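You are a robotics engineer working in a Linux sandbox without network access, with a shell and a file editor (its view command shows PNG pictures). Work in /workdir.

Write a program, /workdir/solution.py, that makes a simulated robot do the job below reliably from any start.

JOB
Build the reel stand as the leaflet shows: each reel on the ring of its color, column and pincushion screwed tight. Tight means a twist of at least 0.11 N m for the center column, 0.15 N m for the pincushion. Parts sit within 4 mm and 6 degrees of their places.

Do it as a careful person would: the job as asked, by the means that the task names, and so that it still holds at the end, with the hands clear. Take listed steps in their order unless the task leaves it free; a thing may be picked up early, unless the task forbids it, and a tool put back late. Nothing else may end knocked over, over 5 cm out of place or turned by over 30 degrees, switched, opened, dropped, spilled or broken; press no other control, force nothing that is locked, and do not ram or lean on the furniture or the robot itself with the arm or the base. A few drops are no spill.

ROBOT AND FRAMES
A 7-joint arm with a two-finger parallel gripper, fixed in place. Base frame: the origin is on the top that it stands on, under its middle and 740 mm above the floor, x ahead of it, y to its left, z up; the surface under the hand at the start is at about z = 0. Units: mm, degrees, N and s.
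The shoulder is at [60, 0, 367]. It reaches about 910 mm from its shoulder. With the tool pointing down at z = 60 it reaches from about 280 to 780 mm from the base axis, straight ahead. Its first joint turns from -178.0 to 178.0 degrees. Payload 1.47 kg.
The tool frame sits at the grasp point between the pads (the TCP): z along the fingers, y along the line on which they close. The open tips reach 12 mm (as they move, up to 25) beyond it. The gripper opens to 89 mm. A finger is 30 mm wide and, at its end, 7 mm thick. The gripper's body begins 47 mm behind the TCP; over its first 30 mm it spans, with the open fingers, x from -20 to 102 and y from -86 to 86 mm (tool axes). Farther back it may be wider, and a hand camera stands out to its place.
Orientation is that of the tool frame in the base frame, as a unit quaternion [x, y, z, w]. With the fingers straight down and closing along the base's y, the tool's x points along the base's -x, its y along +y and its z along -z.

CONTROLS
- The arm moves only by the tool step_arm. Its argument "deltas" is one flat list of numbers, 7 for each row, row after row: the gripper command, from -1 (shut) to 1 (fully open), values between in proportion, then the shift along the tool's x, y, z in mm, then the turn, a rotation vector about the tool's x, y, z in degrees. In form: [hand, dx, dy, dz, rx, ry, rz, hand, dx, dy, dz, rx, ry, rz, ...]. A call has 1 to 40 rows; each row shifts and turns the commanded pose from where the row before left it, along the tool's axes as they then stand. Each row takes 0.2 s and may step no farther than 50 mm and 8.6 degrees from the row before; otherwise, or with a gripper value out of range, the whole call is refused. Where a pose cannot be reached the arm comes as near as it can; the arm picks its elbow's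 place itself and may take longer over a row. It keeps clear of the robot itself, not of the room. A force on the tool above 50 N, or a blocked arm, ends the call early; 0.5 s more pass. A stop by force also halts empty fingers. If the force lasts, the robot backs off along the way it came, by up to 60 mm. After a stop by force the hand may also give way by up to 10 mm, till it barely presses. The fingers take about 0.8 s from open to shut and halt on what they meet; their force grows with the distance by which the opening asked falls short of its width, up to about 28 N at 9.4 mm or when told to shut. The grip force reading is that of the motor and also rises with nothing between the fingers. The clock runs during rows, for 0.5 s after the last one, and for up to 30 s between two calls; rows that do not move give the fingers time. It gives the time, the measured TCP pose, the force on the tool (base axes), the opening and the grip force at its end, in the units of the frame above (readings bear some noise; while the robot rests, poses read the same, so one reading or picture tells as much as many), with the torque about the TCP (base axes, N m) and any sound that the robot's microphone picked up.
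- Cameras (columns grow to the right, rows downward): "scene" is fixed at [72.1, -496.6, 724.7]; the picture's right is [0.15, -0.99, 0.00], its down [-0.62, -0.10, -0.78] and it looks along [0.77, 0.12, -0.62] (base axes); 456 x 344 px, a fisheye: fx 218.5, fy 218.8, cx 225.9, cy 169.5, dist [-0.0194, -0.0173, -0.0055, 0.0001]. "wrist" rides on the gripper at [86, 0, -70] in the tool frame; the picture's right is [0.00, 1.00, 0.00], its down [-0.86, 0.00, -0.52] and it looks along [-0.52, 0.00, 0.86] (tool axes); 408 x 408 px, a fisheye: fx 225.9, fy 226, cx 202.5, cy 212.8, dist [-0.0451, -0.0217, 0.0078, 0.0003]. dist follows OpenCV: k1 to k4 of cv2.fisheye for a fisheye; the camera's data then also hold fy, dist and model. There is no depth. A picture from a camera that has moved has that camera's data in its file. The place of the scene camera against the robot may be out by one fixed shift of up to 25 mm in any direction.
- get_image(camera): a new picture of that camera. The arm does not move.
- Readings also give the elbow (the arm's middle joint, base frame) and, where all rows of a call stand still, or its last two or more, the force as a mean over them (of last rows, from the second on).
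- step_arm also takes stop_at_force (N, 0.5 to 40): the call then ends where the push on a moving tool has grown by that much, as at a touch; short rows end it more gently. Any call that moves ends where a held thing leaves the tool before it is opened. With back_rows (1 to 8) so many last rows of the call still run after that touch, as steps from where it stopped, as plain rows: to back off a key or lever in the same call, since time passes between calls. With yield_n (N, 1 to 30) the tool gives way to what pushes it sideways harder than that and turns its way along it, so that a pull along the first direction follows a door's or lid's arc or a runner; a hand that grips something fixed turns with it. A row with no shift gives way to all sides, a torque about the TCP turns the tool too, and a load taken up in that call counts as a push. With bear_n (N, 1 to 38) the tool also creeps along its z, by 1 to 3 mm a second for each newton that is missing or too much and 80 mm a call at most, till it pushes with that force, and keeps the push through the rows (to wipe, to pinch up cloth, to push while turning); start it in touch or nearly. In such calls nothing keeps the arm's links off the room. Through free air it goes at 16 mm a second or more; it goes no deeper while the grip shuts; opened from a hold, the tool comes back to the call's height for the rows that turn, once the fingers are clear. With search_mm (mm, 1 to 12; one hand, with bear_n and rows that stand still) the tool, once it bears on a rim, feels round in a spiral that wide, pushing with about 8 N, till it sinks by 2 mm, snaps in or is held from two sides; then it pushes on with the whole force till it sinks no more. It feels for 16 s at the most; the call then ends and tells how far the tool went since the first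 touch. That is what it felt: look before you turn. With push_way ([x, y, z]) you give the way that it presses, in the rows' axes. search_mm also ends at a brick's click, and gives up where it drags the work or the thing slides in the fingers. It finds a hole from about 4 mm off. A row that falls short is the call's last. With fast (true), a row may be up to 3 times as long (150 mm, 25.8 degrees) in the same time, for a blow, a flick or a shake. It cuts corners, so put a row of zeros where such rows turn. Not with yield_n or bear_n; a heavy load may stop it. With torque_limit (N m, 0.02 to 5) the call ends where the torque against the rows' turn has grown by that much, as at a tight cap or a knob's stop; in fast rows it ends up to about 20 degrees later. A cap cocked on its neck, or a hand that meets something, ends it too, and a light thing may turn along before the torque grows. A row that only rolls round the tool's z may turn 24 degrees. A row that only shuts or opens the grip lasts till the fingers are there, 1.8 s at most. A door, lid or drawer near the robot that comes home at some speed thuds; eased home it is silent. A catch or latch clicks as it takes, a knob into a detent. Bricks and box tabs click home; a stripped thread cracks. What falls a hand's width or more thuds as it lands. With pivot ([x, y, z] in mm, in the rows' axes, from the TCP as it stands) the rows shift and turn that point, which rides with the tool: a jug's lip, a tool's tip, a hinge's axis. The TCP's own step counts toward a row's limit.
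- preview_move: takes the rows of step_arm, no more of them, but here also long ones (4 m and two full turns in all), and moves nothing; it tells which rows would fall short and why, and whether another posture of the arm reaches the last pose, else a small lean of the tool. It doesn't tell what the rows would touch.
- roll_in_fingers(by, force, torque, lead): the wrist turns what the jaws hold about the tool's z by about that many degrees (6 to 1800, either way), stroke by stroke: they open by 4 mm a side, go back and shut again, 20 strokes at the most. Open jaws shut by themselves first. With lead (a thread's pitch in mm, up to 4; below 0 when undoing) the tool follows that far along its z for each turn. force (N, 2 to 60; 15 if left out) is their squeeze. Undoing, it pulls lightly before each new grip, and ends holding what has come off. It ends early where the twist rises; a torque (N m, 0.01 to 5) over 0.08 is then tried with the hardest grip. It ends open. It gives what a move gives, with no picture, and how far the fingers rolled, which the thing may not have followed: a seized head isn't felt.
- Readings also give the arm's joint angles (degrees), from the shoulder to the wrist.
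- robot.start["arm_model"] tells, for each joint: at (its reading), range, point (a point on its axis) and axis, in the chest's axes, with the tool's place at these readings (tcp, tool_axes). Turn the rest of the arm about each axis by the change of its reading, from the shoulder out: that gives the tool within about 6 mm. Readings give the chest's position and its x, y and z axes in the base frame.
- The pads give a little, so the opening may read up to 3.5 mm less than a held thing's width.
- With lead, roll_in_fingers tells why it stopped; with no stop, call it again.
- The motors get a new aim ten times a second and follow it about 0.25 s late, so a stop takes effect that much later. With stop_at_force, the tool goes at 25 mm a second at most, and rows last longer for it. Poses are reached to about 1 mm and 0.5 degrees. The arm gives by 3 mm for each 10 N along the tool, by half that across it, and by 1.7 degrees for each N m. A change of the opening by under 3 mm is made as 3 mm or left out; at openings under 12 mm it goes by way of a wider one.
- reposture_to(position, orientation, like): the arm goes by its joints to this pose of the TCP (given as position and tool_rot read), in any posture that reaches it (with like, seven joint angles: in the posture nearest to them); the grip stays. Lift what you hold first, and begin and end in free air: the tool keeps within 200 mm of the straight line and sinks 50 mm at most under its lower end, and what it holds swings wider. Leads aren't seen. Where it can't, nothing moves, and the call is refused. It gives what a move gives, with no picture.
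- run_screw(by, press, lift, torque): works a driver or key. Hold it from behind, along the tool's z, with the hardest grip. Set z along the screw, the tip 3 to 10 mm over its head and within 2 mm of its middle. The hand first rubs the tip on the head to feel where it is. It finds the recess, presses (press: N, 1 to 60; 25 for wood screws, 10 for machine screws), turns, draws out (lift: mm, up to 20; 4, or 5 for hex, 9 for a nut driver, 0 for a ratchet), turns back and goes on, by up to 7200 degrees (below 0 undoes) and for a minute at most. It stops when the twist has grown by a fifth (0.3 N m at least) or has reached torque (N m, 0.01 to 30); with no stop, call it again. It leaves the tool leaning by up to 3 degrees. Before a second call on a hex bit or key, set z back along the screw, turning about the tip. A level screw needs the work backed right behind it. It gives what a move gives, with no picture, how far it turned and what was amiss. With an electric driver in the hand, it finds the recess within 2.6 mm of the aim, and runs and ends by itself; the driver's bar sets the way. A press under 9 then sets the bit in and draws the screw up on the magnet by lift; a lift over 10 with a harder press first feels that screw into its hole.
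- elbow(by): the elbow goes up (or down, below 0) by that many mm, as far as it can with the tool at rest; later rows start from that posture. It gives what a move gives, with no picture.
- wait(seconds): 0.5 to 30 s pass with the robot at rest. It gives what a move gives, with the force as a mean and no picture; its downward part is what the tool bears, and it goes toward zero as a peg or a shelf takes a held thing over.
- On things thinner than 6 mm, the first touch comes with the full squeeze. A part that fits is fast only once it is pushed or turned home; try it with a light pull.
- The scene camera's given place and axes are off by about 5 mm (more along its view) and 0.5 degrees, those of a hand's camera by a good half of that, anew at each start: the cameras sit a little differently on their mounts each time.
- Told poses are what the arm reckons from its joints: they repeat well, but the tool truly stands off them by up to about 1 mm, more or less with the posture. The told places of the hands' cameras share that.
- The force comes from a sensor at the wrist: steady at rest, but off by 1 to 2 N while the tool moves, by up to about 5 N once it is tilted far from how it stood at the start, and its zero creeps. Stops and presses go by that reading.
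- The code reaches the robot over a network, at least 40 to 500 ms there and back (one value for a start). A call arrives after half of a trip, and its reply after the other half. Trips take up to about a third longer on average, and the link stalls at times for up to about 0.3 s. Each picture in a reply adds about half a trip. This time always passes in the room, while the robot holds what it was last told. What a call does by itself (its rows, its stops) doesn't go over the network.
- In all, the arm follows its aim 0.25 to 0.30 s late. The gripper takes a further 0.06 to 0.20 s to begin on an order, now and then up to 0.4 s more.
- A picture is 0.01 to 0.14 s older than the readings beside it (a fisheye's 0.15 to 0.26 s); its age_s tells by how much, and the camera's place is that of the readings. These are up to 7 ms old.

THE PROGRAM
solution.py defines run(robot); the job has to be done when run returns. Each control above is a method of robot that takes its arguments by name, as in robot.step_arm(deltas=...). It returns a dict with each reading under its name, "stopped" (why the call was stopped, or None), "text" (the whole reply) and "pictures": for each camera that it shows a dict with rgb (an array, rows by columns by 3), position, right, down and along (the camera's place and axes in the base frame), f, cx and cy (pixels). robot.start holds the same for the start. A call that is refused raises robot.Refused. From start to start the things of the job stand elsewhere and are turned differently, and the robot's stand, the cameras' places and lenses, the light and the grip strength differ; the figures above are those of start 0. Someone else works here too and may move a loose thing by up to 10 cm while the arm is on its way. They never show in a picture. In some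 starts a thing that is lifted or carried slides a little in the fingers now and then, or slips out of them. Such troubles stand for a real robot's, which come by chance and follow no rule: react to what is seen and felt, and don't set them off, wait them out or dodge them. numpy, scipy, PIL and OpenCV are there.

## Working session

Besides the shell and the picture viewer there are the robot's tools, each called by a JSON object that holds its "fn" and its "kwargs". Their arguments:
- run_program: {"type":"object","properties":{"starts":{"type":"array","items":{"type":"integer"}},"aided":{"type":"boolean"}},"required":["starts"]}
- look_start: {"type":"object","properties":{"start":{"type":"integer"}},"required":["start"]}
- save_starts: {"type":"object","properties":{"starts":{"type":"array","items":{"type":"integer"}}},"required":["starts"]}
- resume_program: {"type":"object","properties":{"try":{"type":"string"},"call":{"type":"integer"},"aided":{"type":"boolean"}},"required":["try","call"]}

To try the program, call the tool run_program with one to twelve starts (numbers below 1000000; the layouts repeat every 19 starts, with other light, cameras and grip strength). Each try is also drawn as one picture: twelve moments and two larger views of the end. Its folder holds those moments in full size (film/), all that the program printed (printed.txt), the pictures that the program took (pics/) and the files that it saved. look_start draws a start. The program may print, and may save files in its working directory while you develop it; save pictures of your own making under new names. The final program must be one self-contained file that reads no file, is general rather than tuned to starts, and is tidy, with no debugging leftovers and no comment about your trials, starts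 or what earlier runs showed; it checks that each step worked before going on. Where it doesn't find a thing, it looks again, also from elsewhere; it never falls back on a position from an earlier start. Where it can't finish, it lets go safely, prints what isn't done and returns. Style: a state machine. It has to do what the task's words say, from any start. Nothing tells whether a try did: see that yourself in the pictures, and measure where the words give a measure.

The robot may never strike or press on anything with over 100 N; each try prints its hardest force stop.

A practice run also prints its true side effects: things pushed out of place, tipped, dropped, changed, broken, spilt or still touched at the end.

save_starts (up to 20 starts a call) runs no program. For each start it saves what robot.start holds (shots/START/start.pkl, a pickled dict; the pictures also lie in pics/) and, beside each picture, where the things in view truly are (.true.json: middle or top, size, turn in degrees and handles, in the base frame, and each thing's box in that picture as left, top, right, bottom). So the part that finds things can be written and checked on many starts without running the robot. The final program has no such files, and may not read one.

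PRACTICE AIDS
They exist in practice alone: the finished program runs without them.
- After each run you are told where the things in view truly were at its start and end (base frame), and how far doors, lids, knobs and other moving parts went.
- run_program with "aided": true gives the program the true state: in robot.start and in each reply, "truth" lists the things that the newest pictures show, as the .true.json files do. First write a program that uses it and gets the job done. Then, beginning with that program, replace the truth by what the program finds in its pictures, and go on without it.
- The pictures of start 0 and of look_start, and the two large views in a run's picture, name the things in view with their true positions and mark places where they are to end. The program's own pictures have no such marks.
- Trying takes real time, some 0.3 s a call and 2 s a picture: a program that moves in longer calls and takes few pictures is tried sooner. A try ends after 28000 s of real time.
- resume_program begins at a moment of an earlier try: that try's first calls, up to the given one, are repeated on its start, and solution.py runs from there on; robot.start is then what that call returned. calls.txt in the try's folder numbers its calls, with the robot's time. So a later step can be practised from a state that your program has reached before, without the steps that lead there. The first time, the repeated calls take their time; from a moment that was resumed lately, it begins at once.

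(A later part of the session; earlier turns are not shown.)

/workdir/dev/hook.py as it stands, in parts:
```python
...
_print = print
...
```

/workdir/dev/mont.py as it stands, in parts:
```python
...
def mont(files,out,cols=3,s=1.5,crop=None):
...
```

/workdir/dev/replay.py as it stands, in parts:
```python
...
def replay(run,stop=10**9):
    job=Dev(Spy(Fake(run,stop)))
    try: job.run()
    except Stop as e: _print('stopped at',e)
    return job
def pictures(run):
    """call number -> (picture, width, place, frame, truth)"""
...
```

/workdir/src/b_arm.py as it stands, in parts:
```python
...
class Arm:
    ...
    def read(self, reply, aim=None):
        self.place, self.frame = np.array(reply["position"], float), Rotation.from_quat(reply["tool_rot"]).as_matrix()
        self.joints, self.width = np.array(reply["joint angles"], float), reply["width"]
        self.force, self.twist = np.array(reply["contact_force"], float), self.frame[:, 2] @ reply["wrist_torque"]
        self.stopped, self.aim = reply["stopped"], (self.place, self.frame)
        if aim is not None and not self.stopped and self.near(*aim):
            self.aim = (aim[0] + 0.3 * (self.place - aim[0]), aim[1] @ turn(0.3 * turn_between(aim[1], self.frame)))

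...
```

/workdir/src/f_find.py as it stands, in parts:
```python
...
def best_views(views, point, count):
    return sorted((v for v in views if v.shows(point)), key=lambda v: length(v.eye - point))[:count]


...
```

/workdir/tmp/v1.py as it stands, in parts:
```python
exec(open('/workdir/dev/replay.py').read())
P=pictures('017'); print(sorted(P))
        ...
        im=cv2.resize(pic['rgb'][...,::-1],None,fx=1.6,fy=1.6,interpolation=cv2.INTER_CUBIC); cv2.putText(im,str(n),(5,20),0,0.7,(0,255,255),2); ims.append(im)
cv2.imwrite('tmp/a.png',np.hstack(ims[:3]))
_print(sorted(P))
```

```bash
cd /workdir; grep -n "rod for the green" runs/018_start35/log.txt | head -1; awk '/begin_step rod for the green/{p=1} p' runs/018_start35/log.txt | grep -v "match refit_loose" | cut -c1-170 | head -190
```

```text
63:[198 372s] begin_step rod for the green reel
[198 372s] begin_step rod for the green reel
[198 372s] locate rod for the green reel
   find rod [(0.71, [330, 461, 51], 0)]
[208 386s] pick rod for the green reel
  part [329.8 460.5  51. ] T[-0.2  0.5 -1. ] tilt 0/0
   match pick rod 0.67
  held [-0.   0.  36.3] 0.10 w 5.70 purpose 0 [ 60.  30.  -0. 114.  -0.  37. -76.]
[219 403s] insert rod for the green reel
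  inhand [ 0. -0.  0.] [ 0. -0. -0.] m 0.52 T[-0.2  0.2  0. ] tilt 0/0 true in tool [-0.2 -0.1 36.3]
  stand [-0.4 -0. ] 0.10 m 0.97 True T[-0.5  0.1 -0.4] tilt 0/0
  inhand [-0. -0.  0.] [-0. -0. -0.] m 0.45 T[-0.3 -0.3 -0.9] tilt 0/0 true in tool [-0.2  0.4 35.4]
  stand [ 0.1 -0. ] 0.00 m 0.99 True T[-0.4  0.  -0.4] tilt 0/0
   stop step_arm stopped in row 4: the force on the tool changed by as much as was aske [320.  280.6  89.1] [0.  0.4 0.6] [-0.07, 0.02, 0.0] 5.70
  letgo [320.2 280.3   9.3] [  47.   15.    0.  147.   -2.   18. -117.]
[234 425s] check rod for the green reel
  stand [0.3 0.1] -0.10 m 1.00 True T[-0.1  0.1 -0.4] tilt 0/0
   match check rod 0.65
   match check rod 0.68
## rod for the green reel: in place, 0.9 mm and 1.7 degrees off
[245 437s] begin_step rod for the red reel
[245 437s] locate rod for the red reel
   find rod [(0.73, [330, 510, 51], 0)]
[255 451s] pick rod for the red reel
  part [329.6 510.4  50.9] T[-0.4  0.4 -1.1] tilt 0/0
   match pick rod 0.70
  held [ 0.1  0.  28.5] 0.10 w 6.10 purpose 0 [ 61.  37.   2. 102.  -2.  41. -66.]
[266 467s] insert rod for the red reel
  inhand [-0. -0.  0.] [-0.  0. -0.] m 0.56 T[-0.5 -0.4 -0.9] tilt 0/0 true in tool [ 0.2  0.6 27.6]
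  stand [-0.2 -0.2] 0.00 m 1.02 True T[-0.3 -0.1 -0.4] tilt 0/0
  inhand [ 0. -0. -0.] [-0.  0.  0.] m 0.49 T[-0.8  0.4 -1.2] tilt 0/0 true in tool [-0.6  0.5 27.3]
  stand [-0.1  0.1] 0.00 m 1.02 True T[-0.4  0.1 -0.4] tilt 0/0
   stop step_arm stopped in row 4: the force on the tool changed by as much as was aske [259.1 315.6  81.3] [0.1 0.4 0.7] [-0.05, 0.06, 0.0] 6.10
  letgo [259.2 315.8   9.3] [ 55.  15.   2. 149.  -2.  16. -59.]
[282 490s] check rod for the red reel
  stand [0. 0.] -0.10 m 0.95 True T[-0.3  0.1 -0.4] tilt 0/0
   match check rod 0.66
   match check rod 0.69
## rod for the red reel: in place, 0.5 mm and 0.5 degrees off
[291 500s] begin_step rod for the blue reel
[291 500s] locate rod for the blue reel
   find rod [(0.71, [329, 560, 51], 0)]
[302 515s] pick rod for the blue reel
  part [329.4 560.4  50.9] T[-0.6  0.4 -1.1] tilt 0/0
   match pick rod 0.70
  held [ 0.4  0.  36.8] 0.00 w 6.10 purpose 0 [ 64.  44.   1.  89.  -1.  48. -94.]
[313 531s] insert rod for the blue reel
  inhand [ 0. -0. -0.] [-0.  0.  0.] m 0.53 T[-0.3  0.3 -0.5] tilt 0/0 true in tool [ 0.3  0.4 36.3]
  stand [ 0.3 -0.1] 0.10 m 0.95 True T[ 0.   0.1 -0.4] tilt 0/0
  inhand [-0. -0.  0.] [-0.  0.  0.] m 0.45 T[-0.1  0.4 -0.4] tilt 0/0 true in tool [ 0.1  0.2 36.4]
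  stand [-0.3 -0.1] 0.10 m 0.93 True T[-0.3 -0.1 -0.4] tilt 0/0
   stop step_arm stopped in row 4: the force on the tool changed by as much as was aske [259.2 244.   89.8] [0.1 0.3 0.8] [-0.02, 0.05, 0.0] 6.10
  letgo [259.4 244.1   9.5] [ 48.   6.   2. 160.  -2.  14. -16.]
[330 556s] check rod for the blue reel
  stand [0.1 0.1] -0.10 m 0.94 True T[-0.2  0.1 -0.4] tilt 0/0
   match check rod 0.39
   match check rod 0.63
## rod for the blue reel: in place, 2.1 mm and 3.7 degrees off
[341 569s] begin_step green reel
[341 569s] locate green reel
  stand [-0.  -0.1] -0.00 m 0.91 True T[-0.2 -0.1 -0.4] tilt 0/0
   find green reel [(0.75, [210, 386, 16], 89), (0.53, [315, 283, 31], 49), (0.44, [208, 387, 49], 0)]
[350 579s] pick green reel
  part [210.3 386.5  16. ] T[ 0.3  0.5 -1. ] tilt 89/90
   match pick green reel 0.89
  held [ 2.8  0.  17.1] 75.20 w 33.40 purpose 2 [ 91.  24. -18. 154.   3. -14. -10.]
[362 602s] set_down green reel
  inhand [-0.  0. -0.] [-0.  0.  0.] m 0.75 T[-0.3  1.1 -0.3] tilt 91/90 true in tool [ 1.8  0.5 16.6]
  inhand [0. 0. 0.] [0. 0. 0.] m 0.79 T[-0.3  1.1 -0.6] tilt 91/90 true in tool [ 1.9  0.2 16.3]
   stop step_arm stopped in row 20: the force on the tool changed by as much as was ask [ 98.2 433.1  31.8] [0.1 0.5 0.8] [-0.07, 0.02, 0.01] 33.40
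  letgo [ 95.7 463.5  16.8] [100.  34. -10. 146.   7. -16. -16.]
[376 621s] locate green reel
   find green reel [(0.8, [98, 439, 16], 90)]
[390 639s] pick green reel
  part [ 98.2 439.4  16.5] T[ 0.2  0.4 -0.5] tilt 90/90
   match pick green reel 0.92
  held [ 9.   0.  26.6] 44.90 w 35.00 purpose 1 [ 51.  48.  18. 156. -16. -60. -27.]
[403 661s] set_down green reel
  inhand [-0. -0. -0.] [ 0.  0. -0.] m 0.85 T[-0.5 -0.4 -0. ] tilt 90/90 true in tool [ 9.2  0.5 26.8]
   REFUSED reposture_to it found no way there; nothing moved
  inhand [-0. -0.  0.] [-0. -0. -0.] m 0.91 T[-0.7 -0.2  0.5] tilt 0/0 true in tool [ 9.4 -0.7 26.8]
   stop step_arm stopped in row 20: the force on the tool changed by as much as was ask [ 66.6 430.   48.6] [0.1 0.3 1. ] [-0.07, -0.04, 0.02] 35.00
  letgo [ 60.1 440.8   0.5] [ 25.  58.  40. 152. -17. -37. 119.]
[417 686s] locate green reel
   find green reel [(0.9, [61, 440, 23], 0)]
[434 710s] pick green reel
  part [ 60.8 440.3  23. ] T[-0.2  0.3 -0. ] tilt 0/0
   match pick green reel 0.92
  held [ 0.3  0.  16.9] 0.30 w 33.10 purpose 0 [ 88.  24.   2. 135.  -0.  21.  91.]
[445 729s] insert green reel
  inhand [-0.  0. -0.] [ 0. -0.  0.] m 0.92 T[ 1.2  0.1 -0. ] tilt 0/0 true in tool [-0.9  0.1 16.9]
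  stand [-0.2  0.1] 0.10 m 0.96 True T[-0.3  0.  -0.4] tilt 0/0
  inhand [ 0.  0. -0.] [-0. -0. -0.] m 0.88 T[0.8 0.5 0.1] tilt 0/0 true in tool [-0.5  0.5 17. ]
  stand [-0.1 -0.1] 0.20 m 0.96 True T[-0.4 -0.  -0.4] tilt 0/0
   stop step_arm stopped in row 19: the force on the tool changed by as much as was ask [320.1 280.7  65.8] [0.  0.8 0.6] [-0.1, -0.02, 0.02] 33.10
  letgo [320.2 280.6  25.9] [ 56.  20.  -7. 146.  11.  15.  40.]
[460 754s] check green reel
  stand [0.1 0.2] -0.30 m 0.91 True T[-0.3  0.2 -0.4] tilt 0/0
   match check green reel 0.85
   match check green reel 0.90
## green reel: in place, 1.4 mm and 0.8 degrees off
[469 763s] begin_step red reel
[469 763s] locate red reel
   find red reel [(0.88, [232, 499, 31], 0)]
[481 781s] pick red reel
  part [231.5 499.2  31. ] T[-0.5  0.2  0. ] tilt 0/0
   match pick red reel 0.83
  held [-0.2  0.  16.4] 0.10 w 35.00 purpose 0 [ 70.  34.   1. 115.  -1.  31. -64.]
[492 798s] insert red reel
  inhand [ 0.  0. -0.] [ 0. -0.  0.] m 0.80 T[-0.  -0.2 -0.1] tilt 0/0 true in tool [-0.   0.1 16.3]
  stand [ 0.1 -0. ] -0.10 m 0.83 True T[-0.2  0.1 -0.4] tilt 0/0
  inhand [0. 0. 0.] [0. 0. 0.] m 0.84 T[-0.5 -0.3 -0.5] tilt 0/0 true in tool [-0.2  0.6 15.9]
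  stand [ 0.  -0.1] 0.20 m 0.83 True T[-0.2  0.  -0.4] tilt 0/0
   stop step_arm stopped in row 20: the force on the tool changed by as much as was ask [259.3 317.   65.1] [0.2 0.6 0.7] [-0.11, 0.04, 0.02] 35.00
  letgo [259.4 316.9  25.7] [ 58.  19.  -0. 148.   1.  13. -59.]
[507 822s] check red reel
  stand [-0.4 -0. ] -0.10 m 0.87 True T[-0.6  0.  -0.4] tilt 0/0
   match check red reel 0.91
   match check red reel 0.95
## red reel: in place, 1.2 mm and 0.7 degrees off
[516 831s] begin_step blue reel
[516 831s] locate blue reel
   find blue reel [(0.87, [257, 640, 23], 0)]
[527 846s] pick blue reel
  part [256.8 639.7  23. ] T[-0.2 -0.3  0. ] tilt 0/0
   match pick blue reel 0.85
  held [-0.4  0.  16.7] 0.20 w 33.10 purpose 0 [ 72.  58.   2.  70.  -2.  51. -89.]
[538 864s] insert blue reel
  inhand [0. 0. 0.] [ 0.  0. -0.] m 0.87 T[-0.8 -0.9  0.1] tilt 0/0 true in tool [ 0.8 -0.2 16.8]
  stand [0.4 0.3] -0.10 m 0.86 True T[-0.2  0.3 -0.4] tilt 0/0
  inhand [-0.2  0.   1.1] [ 0.  -2.3  0. ] m 0.95 T[-1.8 -1.5 -0.9] tilt 2/0 true in tool [ 1.7  0.2 16.9]
  stand [ 0.1 -0.1] -0.20 m 0.84 True T[-0.1  0.3 -0.4] tilt 0/0
  inhand [ 0.  0. -0.] [ 0.  0. -0.] m 0.92 T[-1.  -0.9 -0.7] tilt 0/2 true in tool [ 0.8  0.1 17.2]
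  stand [0.4 0.1] 0.10 m 0.81 True T[ 0.3  0.3 -0.4] tilt 0/0
   stop step_arm stopped in row 5: the force on the tool changed by as much as was aske [259.4 244.5  97. ] [-0.2  0.2 -0.3] [-0.09, 0.11, 0.02] 33.10
  inhand [ 0.  0. -0.] [-0. -0. -0.] m 0.93 T[-1.4 -1.1 -0.9] tilt 0/2 true in tool [ 1.2  0.2 17. ]
  stand [-0.   0.2] 0.30 m 0.79 True T[ 0.3  0.5 -0.4] tilt 0/0
  inhand [-0. -0. -0.] [-0.  0.  0.] m 0.92 T[-1.3 -1.3 -1.2] tilt 0/2 true in tool [ 1.3 -0.  16.7]
  stand [-0.5 -0. ] -0.30 m 0.81 True T[-0.3  0.4 -0.4] tilt 0/0
   stop step_arm stopped in row 9: the force on the tool changed by as much as was aske [258.2 249.9 136.8] [0.3 0.7 0.7] [-0.09, 0.06, 0.02] 33.10
  inhand [0. 0. 0.] [-0. -0.  0.] m 0.93 T[-0.8 -1.3 -0.7] tilt 0/2 true in tool [ 0.9 -0.4 17.2]
  stand [0. 0.] -0.10 m 0.81 True T[-0.2  0.5 -0.4] tilt 0/0
  inhand [0. 0. 0.] [ 0. -0. -0.] m 0.93 T[-1.3 -0.4 -1.1] tilt 0/2 true in tool [ 0.7  0.6 16.7]
  stand [ 0.1 -0.1] 0.10 m 0.83 True T[-0.2  0.4 -0.4] tilt 0/0
   stop step_arm stopped in row 9: the force on the tool changed by as much as was aske [260.  250.4 136.9] [0.1 0.5 0.9] [-0.06, 0.03, 0.03] 33.10
  inhand [ 0.  0. -0.] [ 0.  0. -0.] m 0.93 T[-1.  -1.3 -0.8] tilt 0/2 true in tool [ 1.1 -0.2 17.1]
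  stand [ 0.1 -0. ] 0.00 m 0.83 True T[-0.1  0.3 -0.4] tilt 0/0
  inhand [-0. -0. -0.] [-0.  0.  0.] m 0.93 T[-1.  -0.8 -1.2] tilt 0/2 true in tool [ 0.7  0.1 16.7]
  stand [-0.   0.1] 0.00 m 0.81 True T[-0.1  0.4 -0.4] tilt 0/0
   stop step_arm stopped in row 8: the force on the tool changed by as much as was aske [257.2 250.9 136.9] [0.2 0.7 0.8] [-0.09, 0.04, 0.03] 33.10
  inhand [0. 0. 0.] [-0.  0.  0.] m 0.93 T[-1.8 -0.6 -1.2] tilt 0/2 true in tool [ 1.2  0.8 16.7]
  stand [0. 0.] -0.00 m 0.80 True T[-0.1  0.4 -0.4] tilt 0/0
  inhand [0. 0. 0.] [ 0. -0. -0.] m 0.93 T[-1.  -0.9 -1.3] tilt 0/2 true in tool [ 0.8  0.1 16.6]
  stand [ 0.1 -0.1] 0.10 m 0.82 True T[ 0.   0.3 -0.4] tilt 0/0
   stop step_arm stopped in row 8: the force on the tool changed by as much as was aske [259.  247.3 136.8] [0.4 0.4 1.1] [-0.04, 0.06, 0.03] 33.10
  inhand [-0. -0.  0.] [-0. -0.  0.] m 0.93 T[-1.5 -1.5 -1.6] tilt 0/2 true in tool [ 1.6 -0.  16.3]
  stand [ 0.1 -0.3] 0.10 m 0.82 True T[ 0.1  0.1 -0.4] tilt 0/0
  inhand [0. 0. 0.] [-0. -0.  0.] m 0.93 T[-1.3 -0.9 -1.6] tilt 0/2 true in tool [ 1.1  0.3 16.3]
  stand [-0.   0.2] -0.20 m 0.81 True T[ 0.1  0.3 -0.4] tilt 0/0
   stop step_arm stopped in row 9: the force on the tool changed by as much as was aske [258.7 251.3 136.8] [0.2 0.6 0.8] [-0.07, 0.04, 0.02] 33.10
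  inhand [0. 0. 0.] [-0. -0. -0.] m 0.93 T[-1.4 -1.1 -1.5] tilt 0/2 true in tool [ 1.3  0.2 16.4]
  stand [-0.2  0.2] 0.00 m 0.82 True T[-0.2  0.5 -0.4] tilt 0/0
  inhand [ 0. -0. -0.] [-0. -0. -0.] m 0.93 T[-1.5 -1.3 -1. ] tilt 0/2 true in tool [ 1.4  0.1 16.9]
  stand [-0.  -0.2] 0.10 m 0.79 True T[-0.2  0.3 -0.4] tilt 0/0
   stop step_arm stopped in row 9: the force on the tool changed by as much as was aske [257.2 248.6 136.8] [0.  0.7 1.1] [-0.09, 0.01, 0.03] 33.10
  inhand [-0. -0. -0.] [-0.  0.  0.] m 0.93 T[-0.8 -0.7 -1.6] tilt 0/2 true in tool [ 0.5  0.1 16.2]
  stand [0.3 0. ] -0.10 m 0.79 True T[ 0.1  0.4 -0.4] tilt 0/0
  inhand [0. 0. 0.] [0. 0. 0.] m 0.92 T[-1.9 -1.4 -1.2] tilt 0/2 true in tool [ 1.8  0.3 16.7]
  stand [-0.2 -0.2] -0.00 m 0.84 True T[-0.   0.2 -0.4] tilt 0/0
   stop step_arm stopped in row 9: the force on the tool changed by as much as was aske [260.7 251.3 137. ] [0.  0.4 1.1] [-0.04, 0.0, 0.03] 33.10
  inhand [0. 0. 0.] [0. 0. 0.] m 0.93 T[-1.  -0.7 -1.3] tilt 0/2 true in tool [ 0.7  0.2 16.5]
  stand [-0.1 -0.1] 0.00 m 0.84 True T[-0.1  0.  -0.4] tilt 0/0
  inhand [ 0.  0. -0.] [-0.  0.  0.] m 0.93 T[-1.4 -0.7 -0.9] tilt 0/2 true in tool [ 1.   0.4 17. ]
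  stand [0.2 0.3] -0.00 m 0.80 True T[ 0.   0.4 -0.4] tilt 0/0
   stop step_arm stopped in row 9: the force on the tool changed by as much as was aske [255.1 249.9 136.7] [0.  0.5 1.1] [-0.06, 0.0, 0.03] 33.10
  inhand [0. 0. 0.] [-0. -0.  0.] m 0.92 T[-1.3 -1.3 -1.5] tilt 0/2 true in tool [ 1.3 -0.1 16.4]
  stand [0.1 0.1] 0.00 m 0.81 True T[ 0.1  0.5 -0.4] tilt 0/0
  inhand [-0. -0. -0.] [ 0. -0.  0.] m 0.93 T[-1.7 -0.7 -1.6] tilt 0/2 true in tool [ 1.2  0.7 16.3]
  stand [-0.1 -0.3] 0.20 m 0.82 True T[ 0.   0.2 -0.4] tilt 0/0
   stop step_arm stopped in row 9: the force on the tool changed by as much as was aske [261.  247.4 136.9] [-0.1  0.6  1. ] [-0.08, 0.0, 0.03] 33.10
  inhand [ 0. -0. -0.] [-0.  0.  0.] m 0.92 T[-0.9 -0.7 -1.7] tilt 0/2 true in tool [ 0.6  0.1 16.1]
  stand [ 0.3 -0.1] -0.10 m 0.82 True T[ 0.3  0.1 -0.4] tilt 0/0
  inhand [ 0. -0.  0.] [-0.  0. -0.] m 0.93 T[-1.1 -0.9 -0.7] tilt 0/2 true in tool [ 0.9  0.1 17.2]
  stand [-0.3  0.3] -0.10 m 0.82 True T[ 0.   0.3 -0.4] tilt 0/0
   stop step_arm stopped in row 9: the force on the tool changed by as much as was aske [257.4 252.8 136.8] [0.  0.7 1. ] [-0.1, 0.0, 0.03] 33.10
  inhand [-0.  0.  0.] [ 0.  0. -0.] m 0.94 T[-1.5 -0.6 -1.1] tilt 0/2 true in tool [ 0.9  0.6 16.7]
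  stand [-0.1 -0.2] -0.00 m 0.83 True T[-0.1  0.1 -0.4] tilt 0/0
  inhand [ 0. -0.  0.] [-0.  0.  0.] m 0.92 T[-1.2 -1.2 -1.3] tilt 0/2 true in tool [ 1.2 -0.1 16.6]
  stand [0.2 0.2] 0.10 m 0.79 True T[ 0.1  0.3 -0.4] tilt 0/0
   stop step_arm stopped in row 20: the force on the tool changed by as much as was ask [258.8 244.3  66.1] [-0.4  0.1  1. ] [-0.11, 0.01, 0.03] 33.10
  letgo [259.  244.4  25.3] [ 47.  12.   1. 161.  -9.   4.  15.]
```

```bash
cd /workdir; head -30 runs/018_start0/log.txt | cut -c1-220; sed -n 1,32p runs/018_start0/calls.txt | tr '\n' ';'
```

```text
[0 0s] find_foot centre column
   find foot [(1.04, [280, -418, 13], 0)]
[21 21s] measure_foot centre column
   stop reposture_to the force on the tool passed its limit at 50 N (the readings are from  [ 617.7 -179.6  152.3] [-1.1 -0.7  0.5] [0.09, -0.12, 0.04] 88.80
## centre column: the arm was stopped (the force on the tool passed its limit at 50 N (the readings are from after the stop); the commanded pose is now the measured one)
[37 41s] recover centre column
[37 41s] find_foot centre column
   stop step_arm stopped in row 6: the arm was blocked (forearm on something outside);  [ 615.4 -180.7  323.8] [-0.4 -0.2  0.1] [0.03, -0.06, 0.01] 88.80
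## centre column: the arm was stopped (stopped in row 6: the arm was blocked (forearm on something outside); the commanded pose is now the measured one)
[38 44s] recover centre column
[38 44s] find_foot centre column
   stop step_arm stopped in row 1: the arm was blocked (forearm on something outside);  [ 613.4 -180.5  323. ] [-0.3 -0.3 -0.1] [0.05, -0.05, 0.01] 88.80
## centre column: the arm was stopped (stopped in row 1: the arm was blocked (forearm on something outside); the commanded pose is now the measured one)
[39 45s] recover centre column
[39 45s] find_foot centre column
   stop step_arm stopped in row 1: the arm was blocked (forearm on something outside);  [ 611.4 -179.8  322. ] [-0.4 -0.5  0.1] [0.08, -0.06, 0.02] 88.80
## centre column: the arm was stopped (stopped in row 1: the arm was blocked (forearm on something outside); the commanded pose is now the measured one)
[40 46s] recover centre column
[40 46s] find_foot centre column
   stop step_arm stopped in row 1: the arm was blocked (forearm on something outside);  [ 609.4 -179.6  321.4] [-0.3 -0.1 -0.2] [0.0, -0.05, 0.01] 88.80
## centre column: the arm was stopped (stopped in row 1: the arm was blocked (forearm on something outside); the commanded pose is now the measured one)
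[41 46s] recover centre column
[41 46s] find_foot centre column
   stop step_arm stopped in row 1: the arm was blocked (forearm on something outside);  [ 607.1 -179.2  320.4] [-0.4 -0.6 -0.1] [0.09, -0.05, 0.01] 88.80
## centre column: the arm was stopped (stopped in row 1: the arm was blocked (forearm on something outside); the commanded pose is now the measured one)
[42 48s] recover centre column
[42 48s] find_foot centre column
   stop step_arm stopped in row 1: the arm was blocked (forearm on something outside);  [ 604.9 -178.9  319.6] [-0.5 -0.3  0.2] [0.07, -0.08, 0.01] 88.80
## centre column: the arm was stopped (stopped in row 1: the arm was blocked (forearm on something outside); the commanded pose is now the measured one)
[43 48s] recover centre column
1 0.8 s step_arm;2 1.6 s step_arm;3 1.7 s get_image;4 4.1 s reposture_to;5 5.0 s step_arm;6 5.0 s get_image;7 6.5 s reposture_to;8 7.3 s step_arm;9 7.4 s get_image;10 9.5 s reposture_to;11 10.9 s reposture_to;12 12.3 s reposture_to;13 13.1 s step_arm;14 13.2 s get_image;15 15.3 s reposture_to;16 16.1 s step_arm;17 16.2 s get_image;18 18.4 s reposture_to;19 19.9 s reposture_to;20 20.8 s step_arm;21 20.8 s get_image;22 23.2 s reposture_to;23 24.8 s reposture_to;24 25.6 s step_arm;25 25.7 s get_image;26 28.3 s reposture_to;27 29.1 s step_arm;28 29.1 s get_image;29 31.7 s reposture_to;30 34.2 s reposture_to;31 35.0 s step_arm;32 35.0 s get_image;
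```

View /workdir/runs/018_start0/film.png

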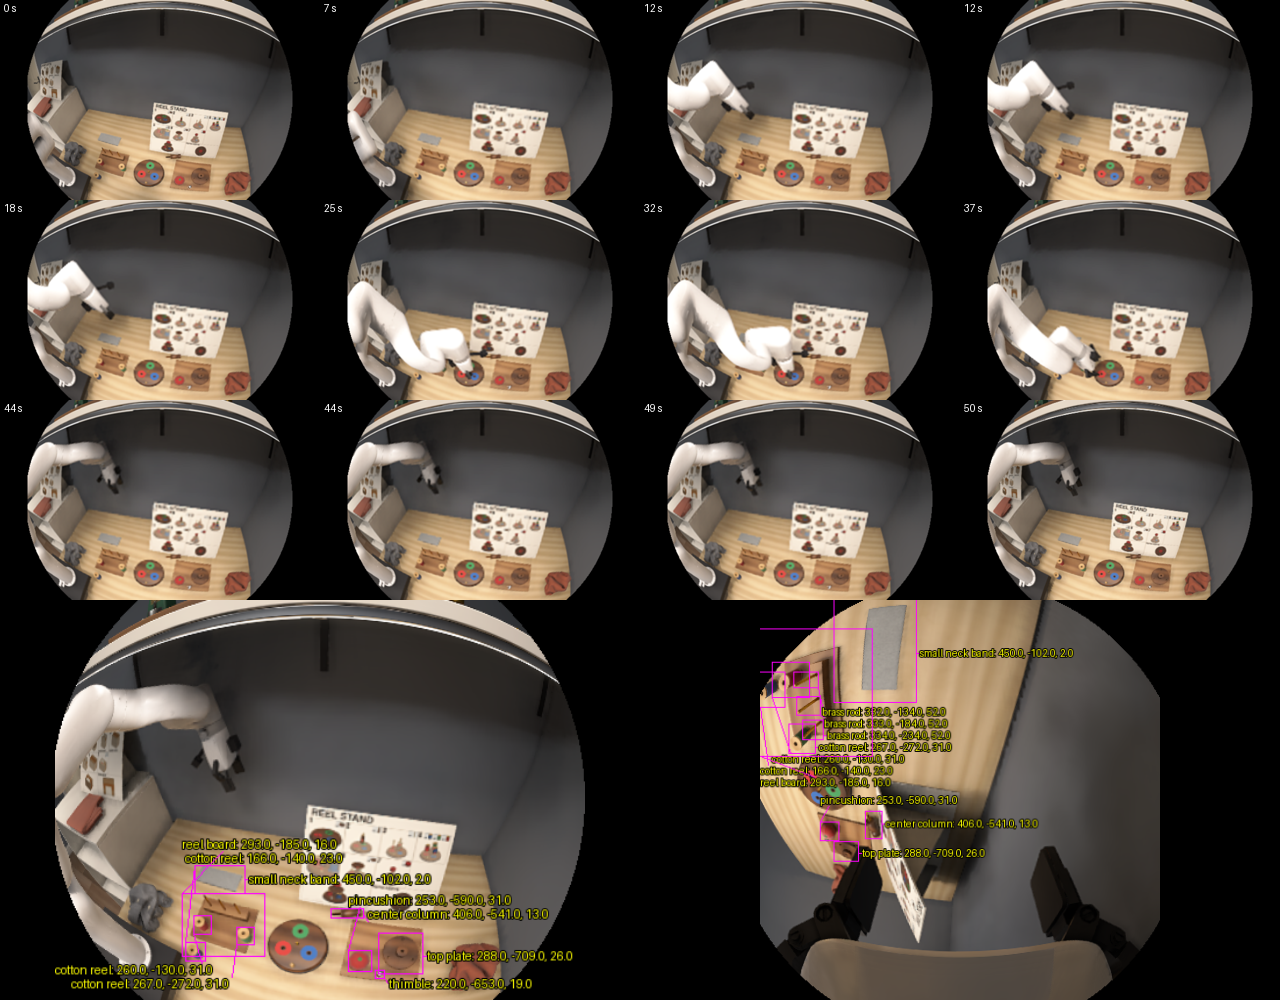

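```bash
cd /workdir; export OMP_NUM_THREADS=1 OPENBLAS_NUM_THREADS=1; awk '/begin_step thimble/{p=1} p' runs/018_start35/log.txt | grep -v "match refit_loose" | cut -c1-170 | head -20; cat > tmp/v2.py <<'E'
exec(open('/workdir/dev/replay.py').read())
_fl=find_leaflet
def find_leaflet(v,c):
    r=_fl(v,c); _print('leaflet',len(v),r,len(best_views(v,r[1],3))); return r
job=replay('018_start0',36)
_print(job.mount,[(l.front,l.yaw) for l in job.room.screens[1:]])
P=pictures('018_start0')
mont([P[n][0]['rgb'][...,::-1].copy() for n in sorted(P)],'tmp/a.png',5,0.9)
for n in P: _print(n,P[n][2])
E
time python3 tmp/v2.py; grep -i "^0 \|leaflet" tmp/all.txt | head -22 | cut -c1-200
```

```text
[658 998s] begin_step thimble
[658 998s] locate thimble
   find thimble [(0.72, [220, 45, 19], 0)]
[667 1008s] pick thimble
  part [219.9  44.8  19. ] T[ 0.9 -0.2  0. ] tilt 0/0
   REFUSED reposture_to it found no way there; nothing moved
   REFUSED reposture_to it found no way there; nothing moved
## thimble: the arm does not reach its goal
[675 1022s] recover thimble
  letgo  [  61. -115.  -84.  181.  -84.  115.  131.]
[679 1027s] locate thimble
   find thimble [(0.67, [220, 45, 19], 0)]
[696 1047s] pick thimble
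  part [219.9  44.6  19. ] T[ 0.9 -0.4  0. ] tilt 0/0
   REFUSED reposture_to it found no way there; nothing moved
   REFUSED reposture_to it found no way there; nothing moved
## thimble: the arm does not reach its goal
[704 1060s] recover thimble
  letgo  [  61. -115.  -84.  181.  -84.  115.  123.]
[708 1065s] locate thimble
leaflet 4 (np.float32(0.7771074), array([ 680. , -122.1,    0. ]), np.float64(0.0)) 2
leaflet 5 (np.float32(0.8455096), array([ 680. , -178.1,    0. ]), np.float64(0.0)) 3
leaflet 6 (np.float32(0.9093564), array([680. , -74.1,   0. ]), np.float64(0.0)) 3
stopped at 36 reposture_to
[ 2.2  0.1 -1.7 -0.  -0.1  0.2] [(array([680. , -74.1,   0. ]), np.float64(0.0))]
3 [ -35.5 -473.3  330.2]
6 [  60.4 -410.   329.9]
9 [-144.7 -355.1  329.8]
14 [ 415.5 -204.9  329.8]
17 [ 265.2 -355.2  329.5]
21 [470.3   0.3 329.6]
25 [ 277.5 -414.4  126.3]
28 [ 261.1 -425.   127. ]
32 [ 295.5 -405.1  126.9]
35 [ 271.5 -368.7  129. ]
0 [-35.3, -473.2, 311.0] [-0.003, 1.0, 0.001, -0.001] [-99.9, 3.4, -1.5, 115.6, -0.1, 61.0, 78.3] [  72.1 -496.6  724.7] [ 0.7715  0.1203 -0.6248] 225.9 (408, 408, 3)
     stand leaflet [466.0, -309.0, 133.0] [420.0, 193.0, 265.0] -136.0 0 [0.0, 265.0] 
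     stand leaflet [125.0, -539.0, 133.0] [420.0, 193.0, 265.0] -180.0 0 [0.0, 265.0] 
     stand leaflet [194.0, -556.0, 133.0] [420.0, 193.0, 265.0] 177.0 0 [0.0, 265.0] 
     stand leaflet [58.0, -559.0, 133.0] [420.0, 193.0, 265.0] 178.0 0 [0.0, 265.0] 
     stand leaflet [364.0, -331.0, 133.0] [420.0, 193.0, 265.0] -137.0 0 [0.0, 265.0] 
     stand leaflet [122.0, -523.0, 133.0] [420.0, 193.0, 265.0] -177.0 0 [0.0, 265.0] 
     stand leaflet [505.0, -8.0, 133.0] [420.0, 193.0, 265.0] -94.0 0 [0.0, 265.0] 
     stand leaflet [539.0, 42.0, 133.0] [420.0, 193.0, 265.0] -83.0 0 [0.0, 265.0] 
     stand leaflet [567.0, 49.0, 133.0] [420.0, 193.0, 265.0] -91.0 0 [0.0, 265.0] 
real	0m4.126s
user	0m3.981s
sys	0m0.096s
```

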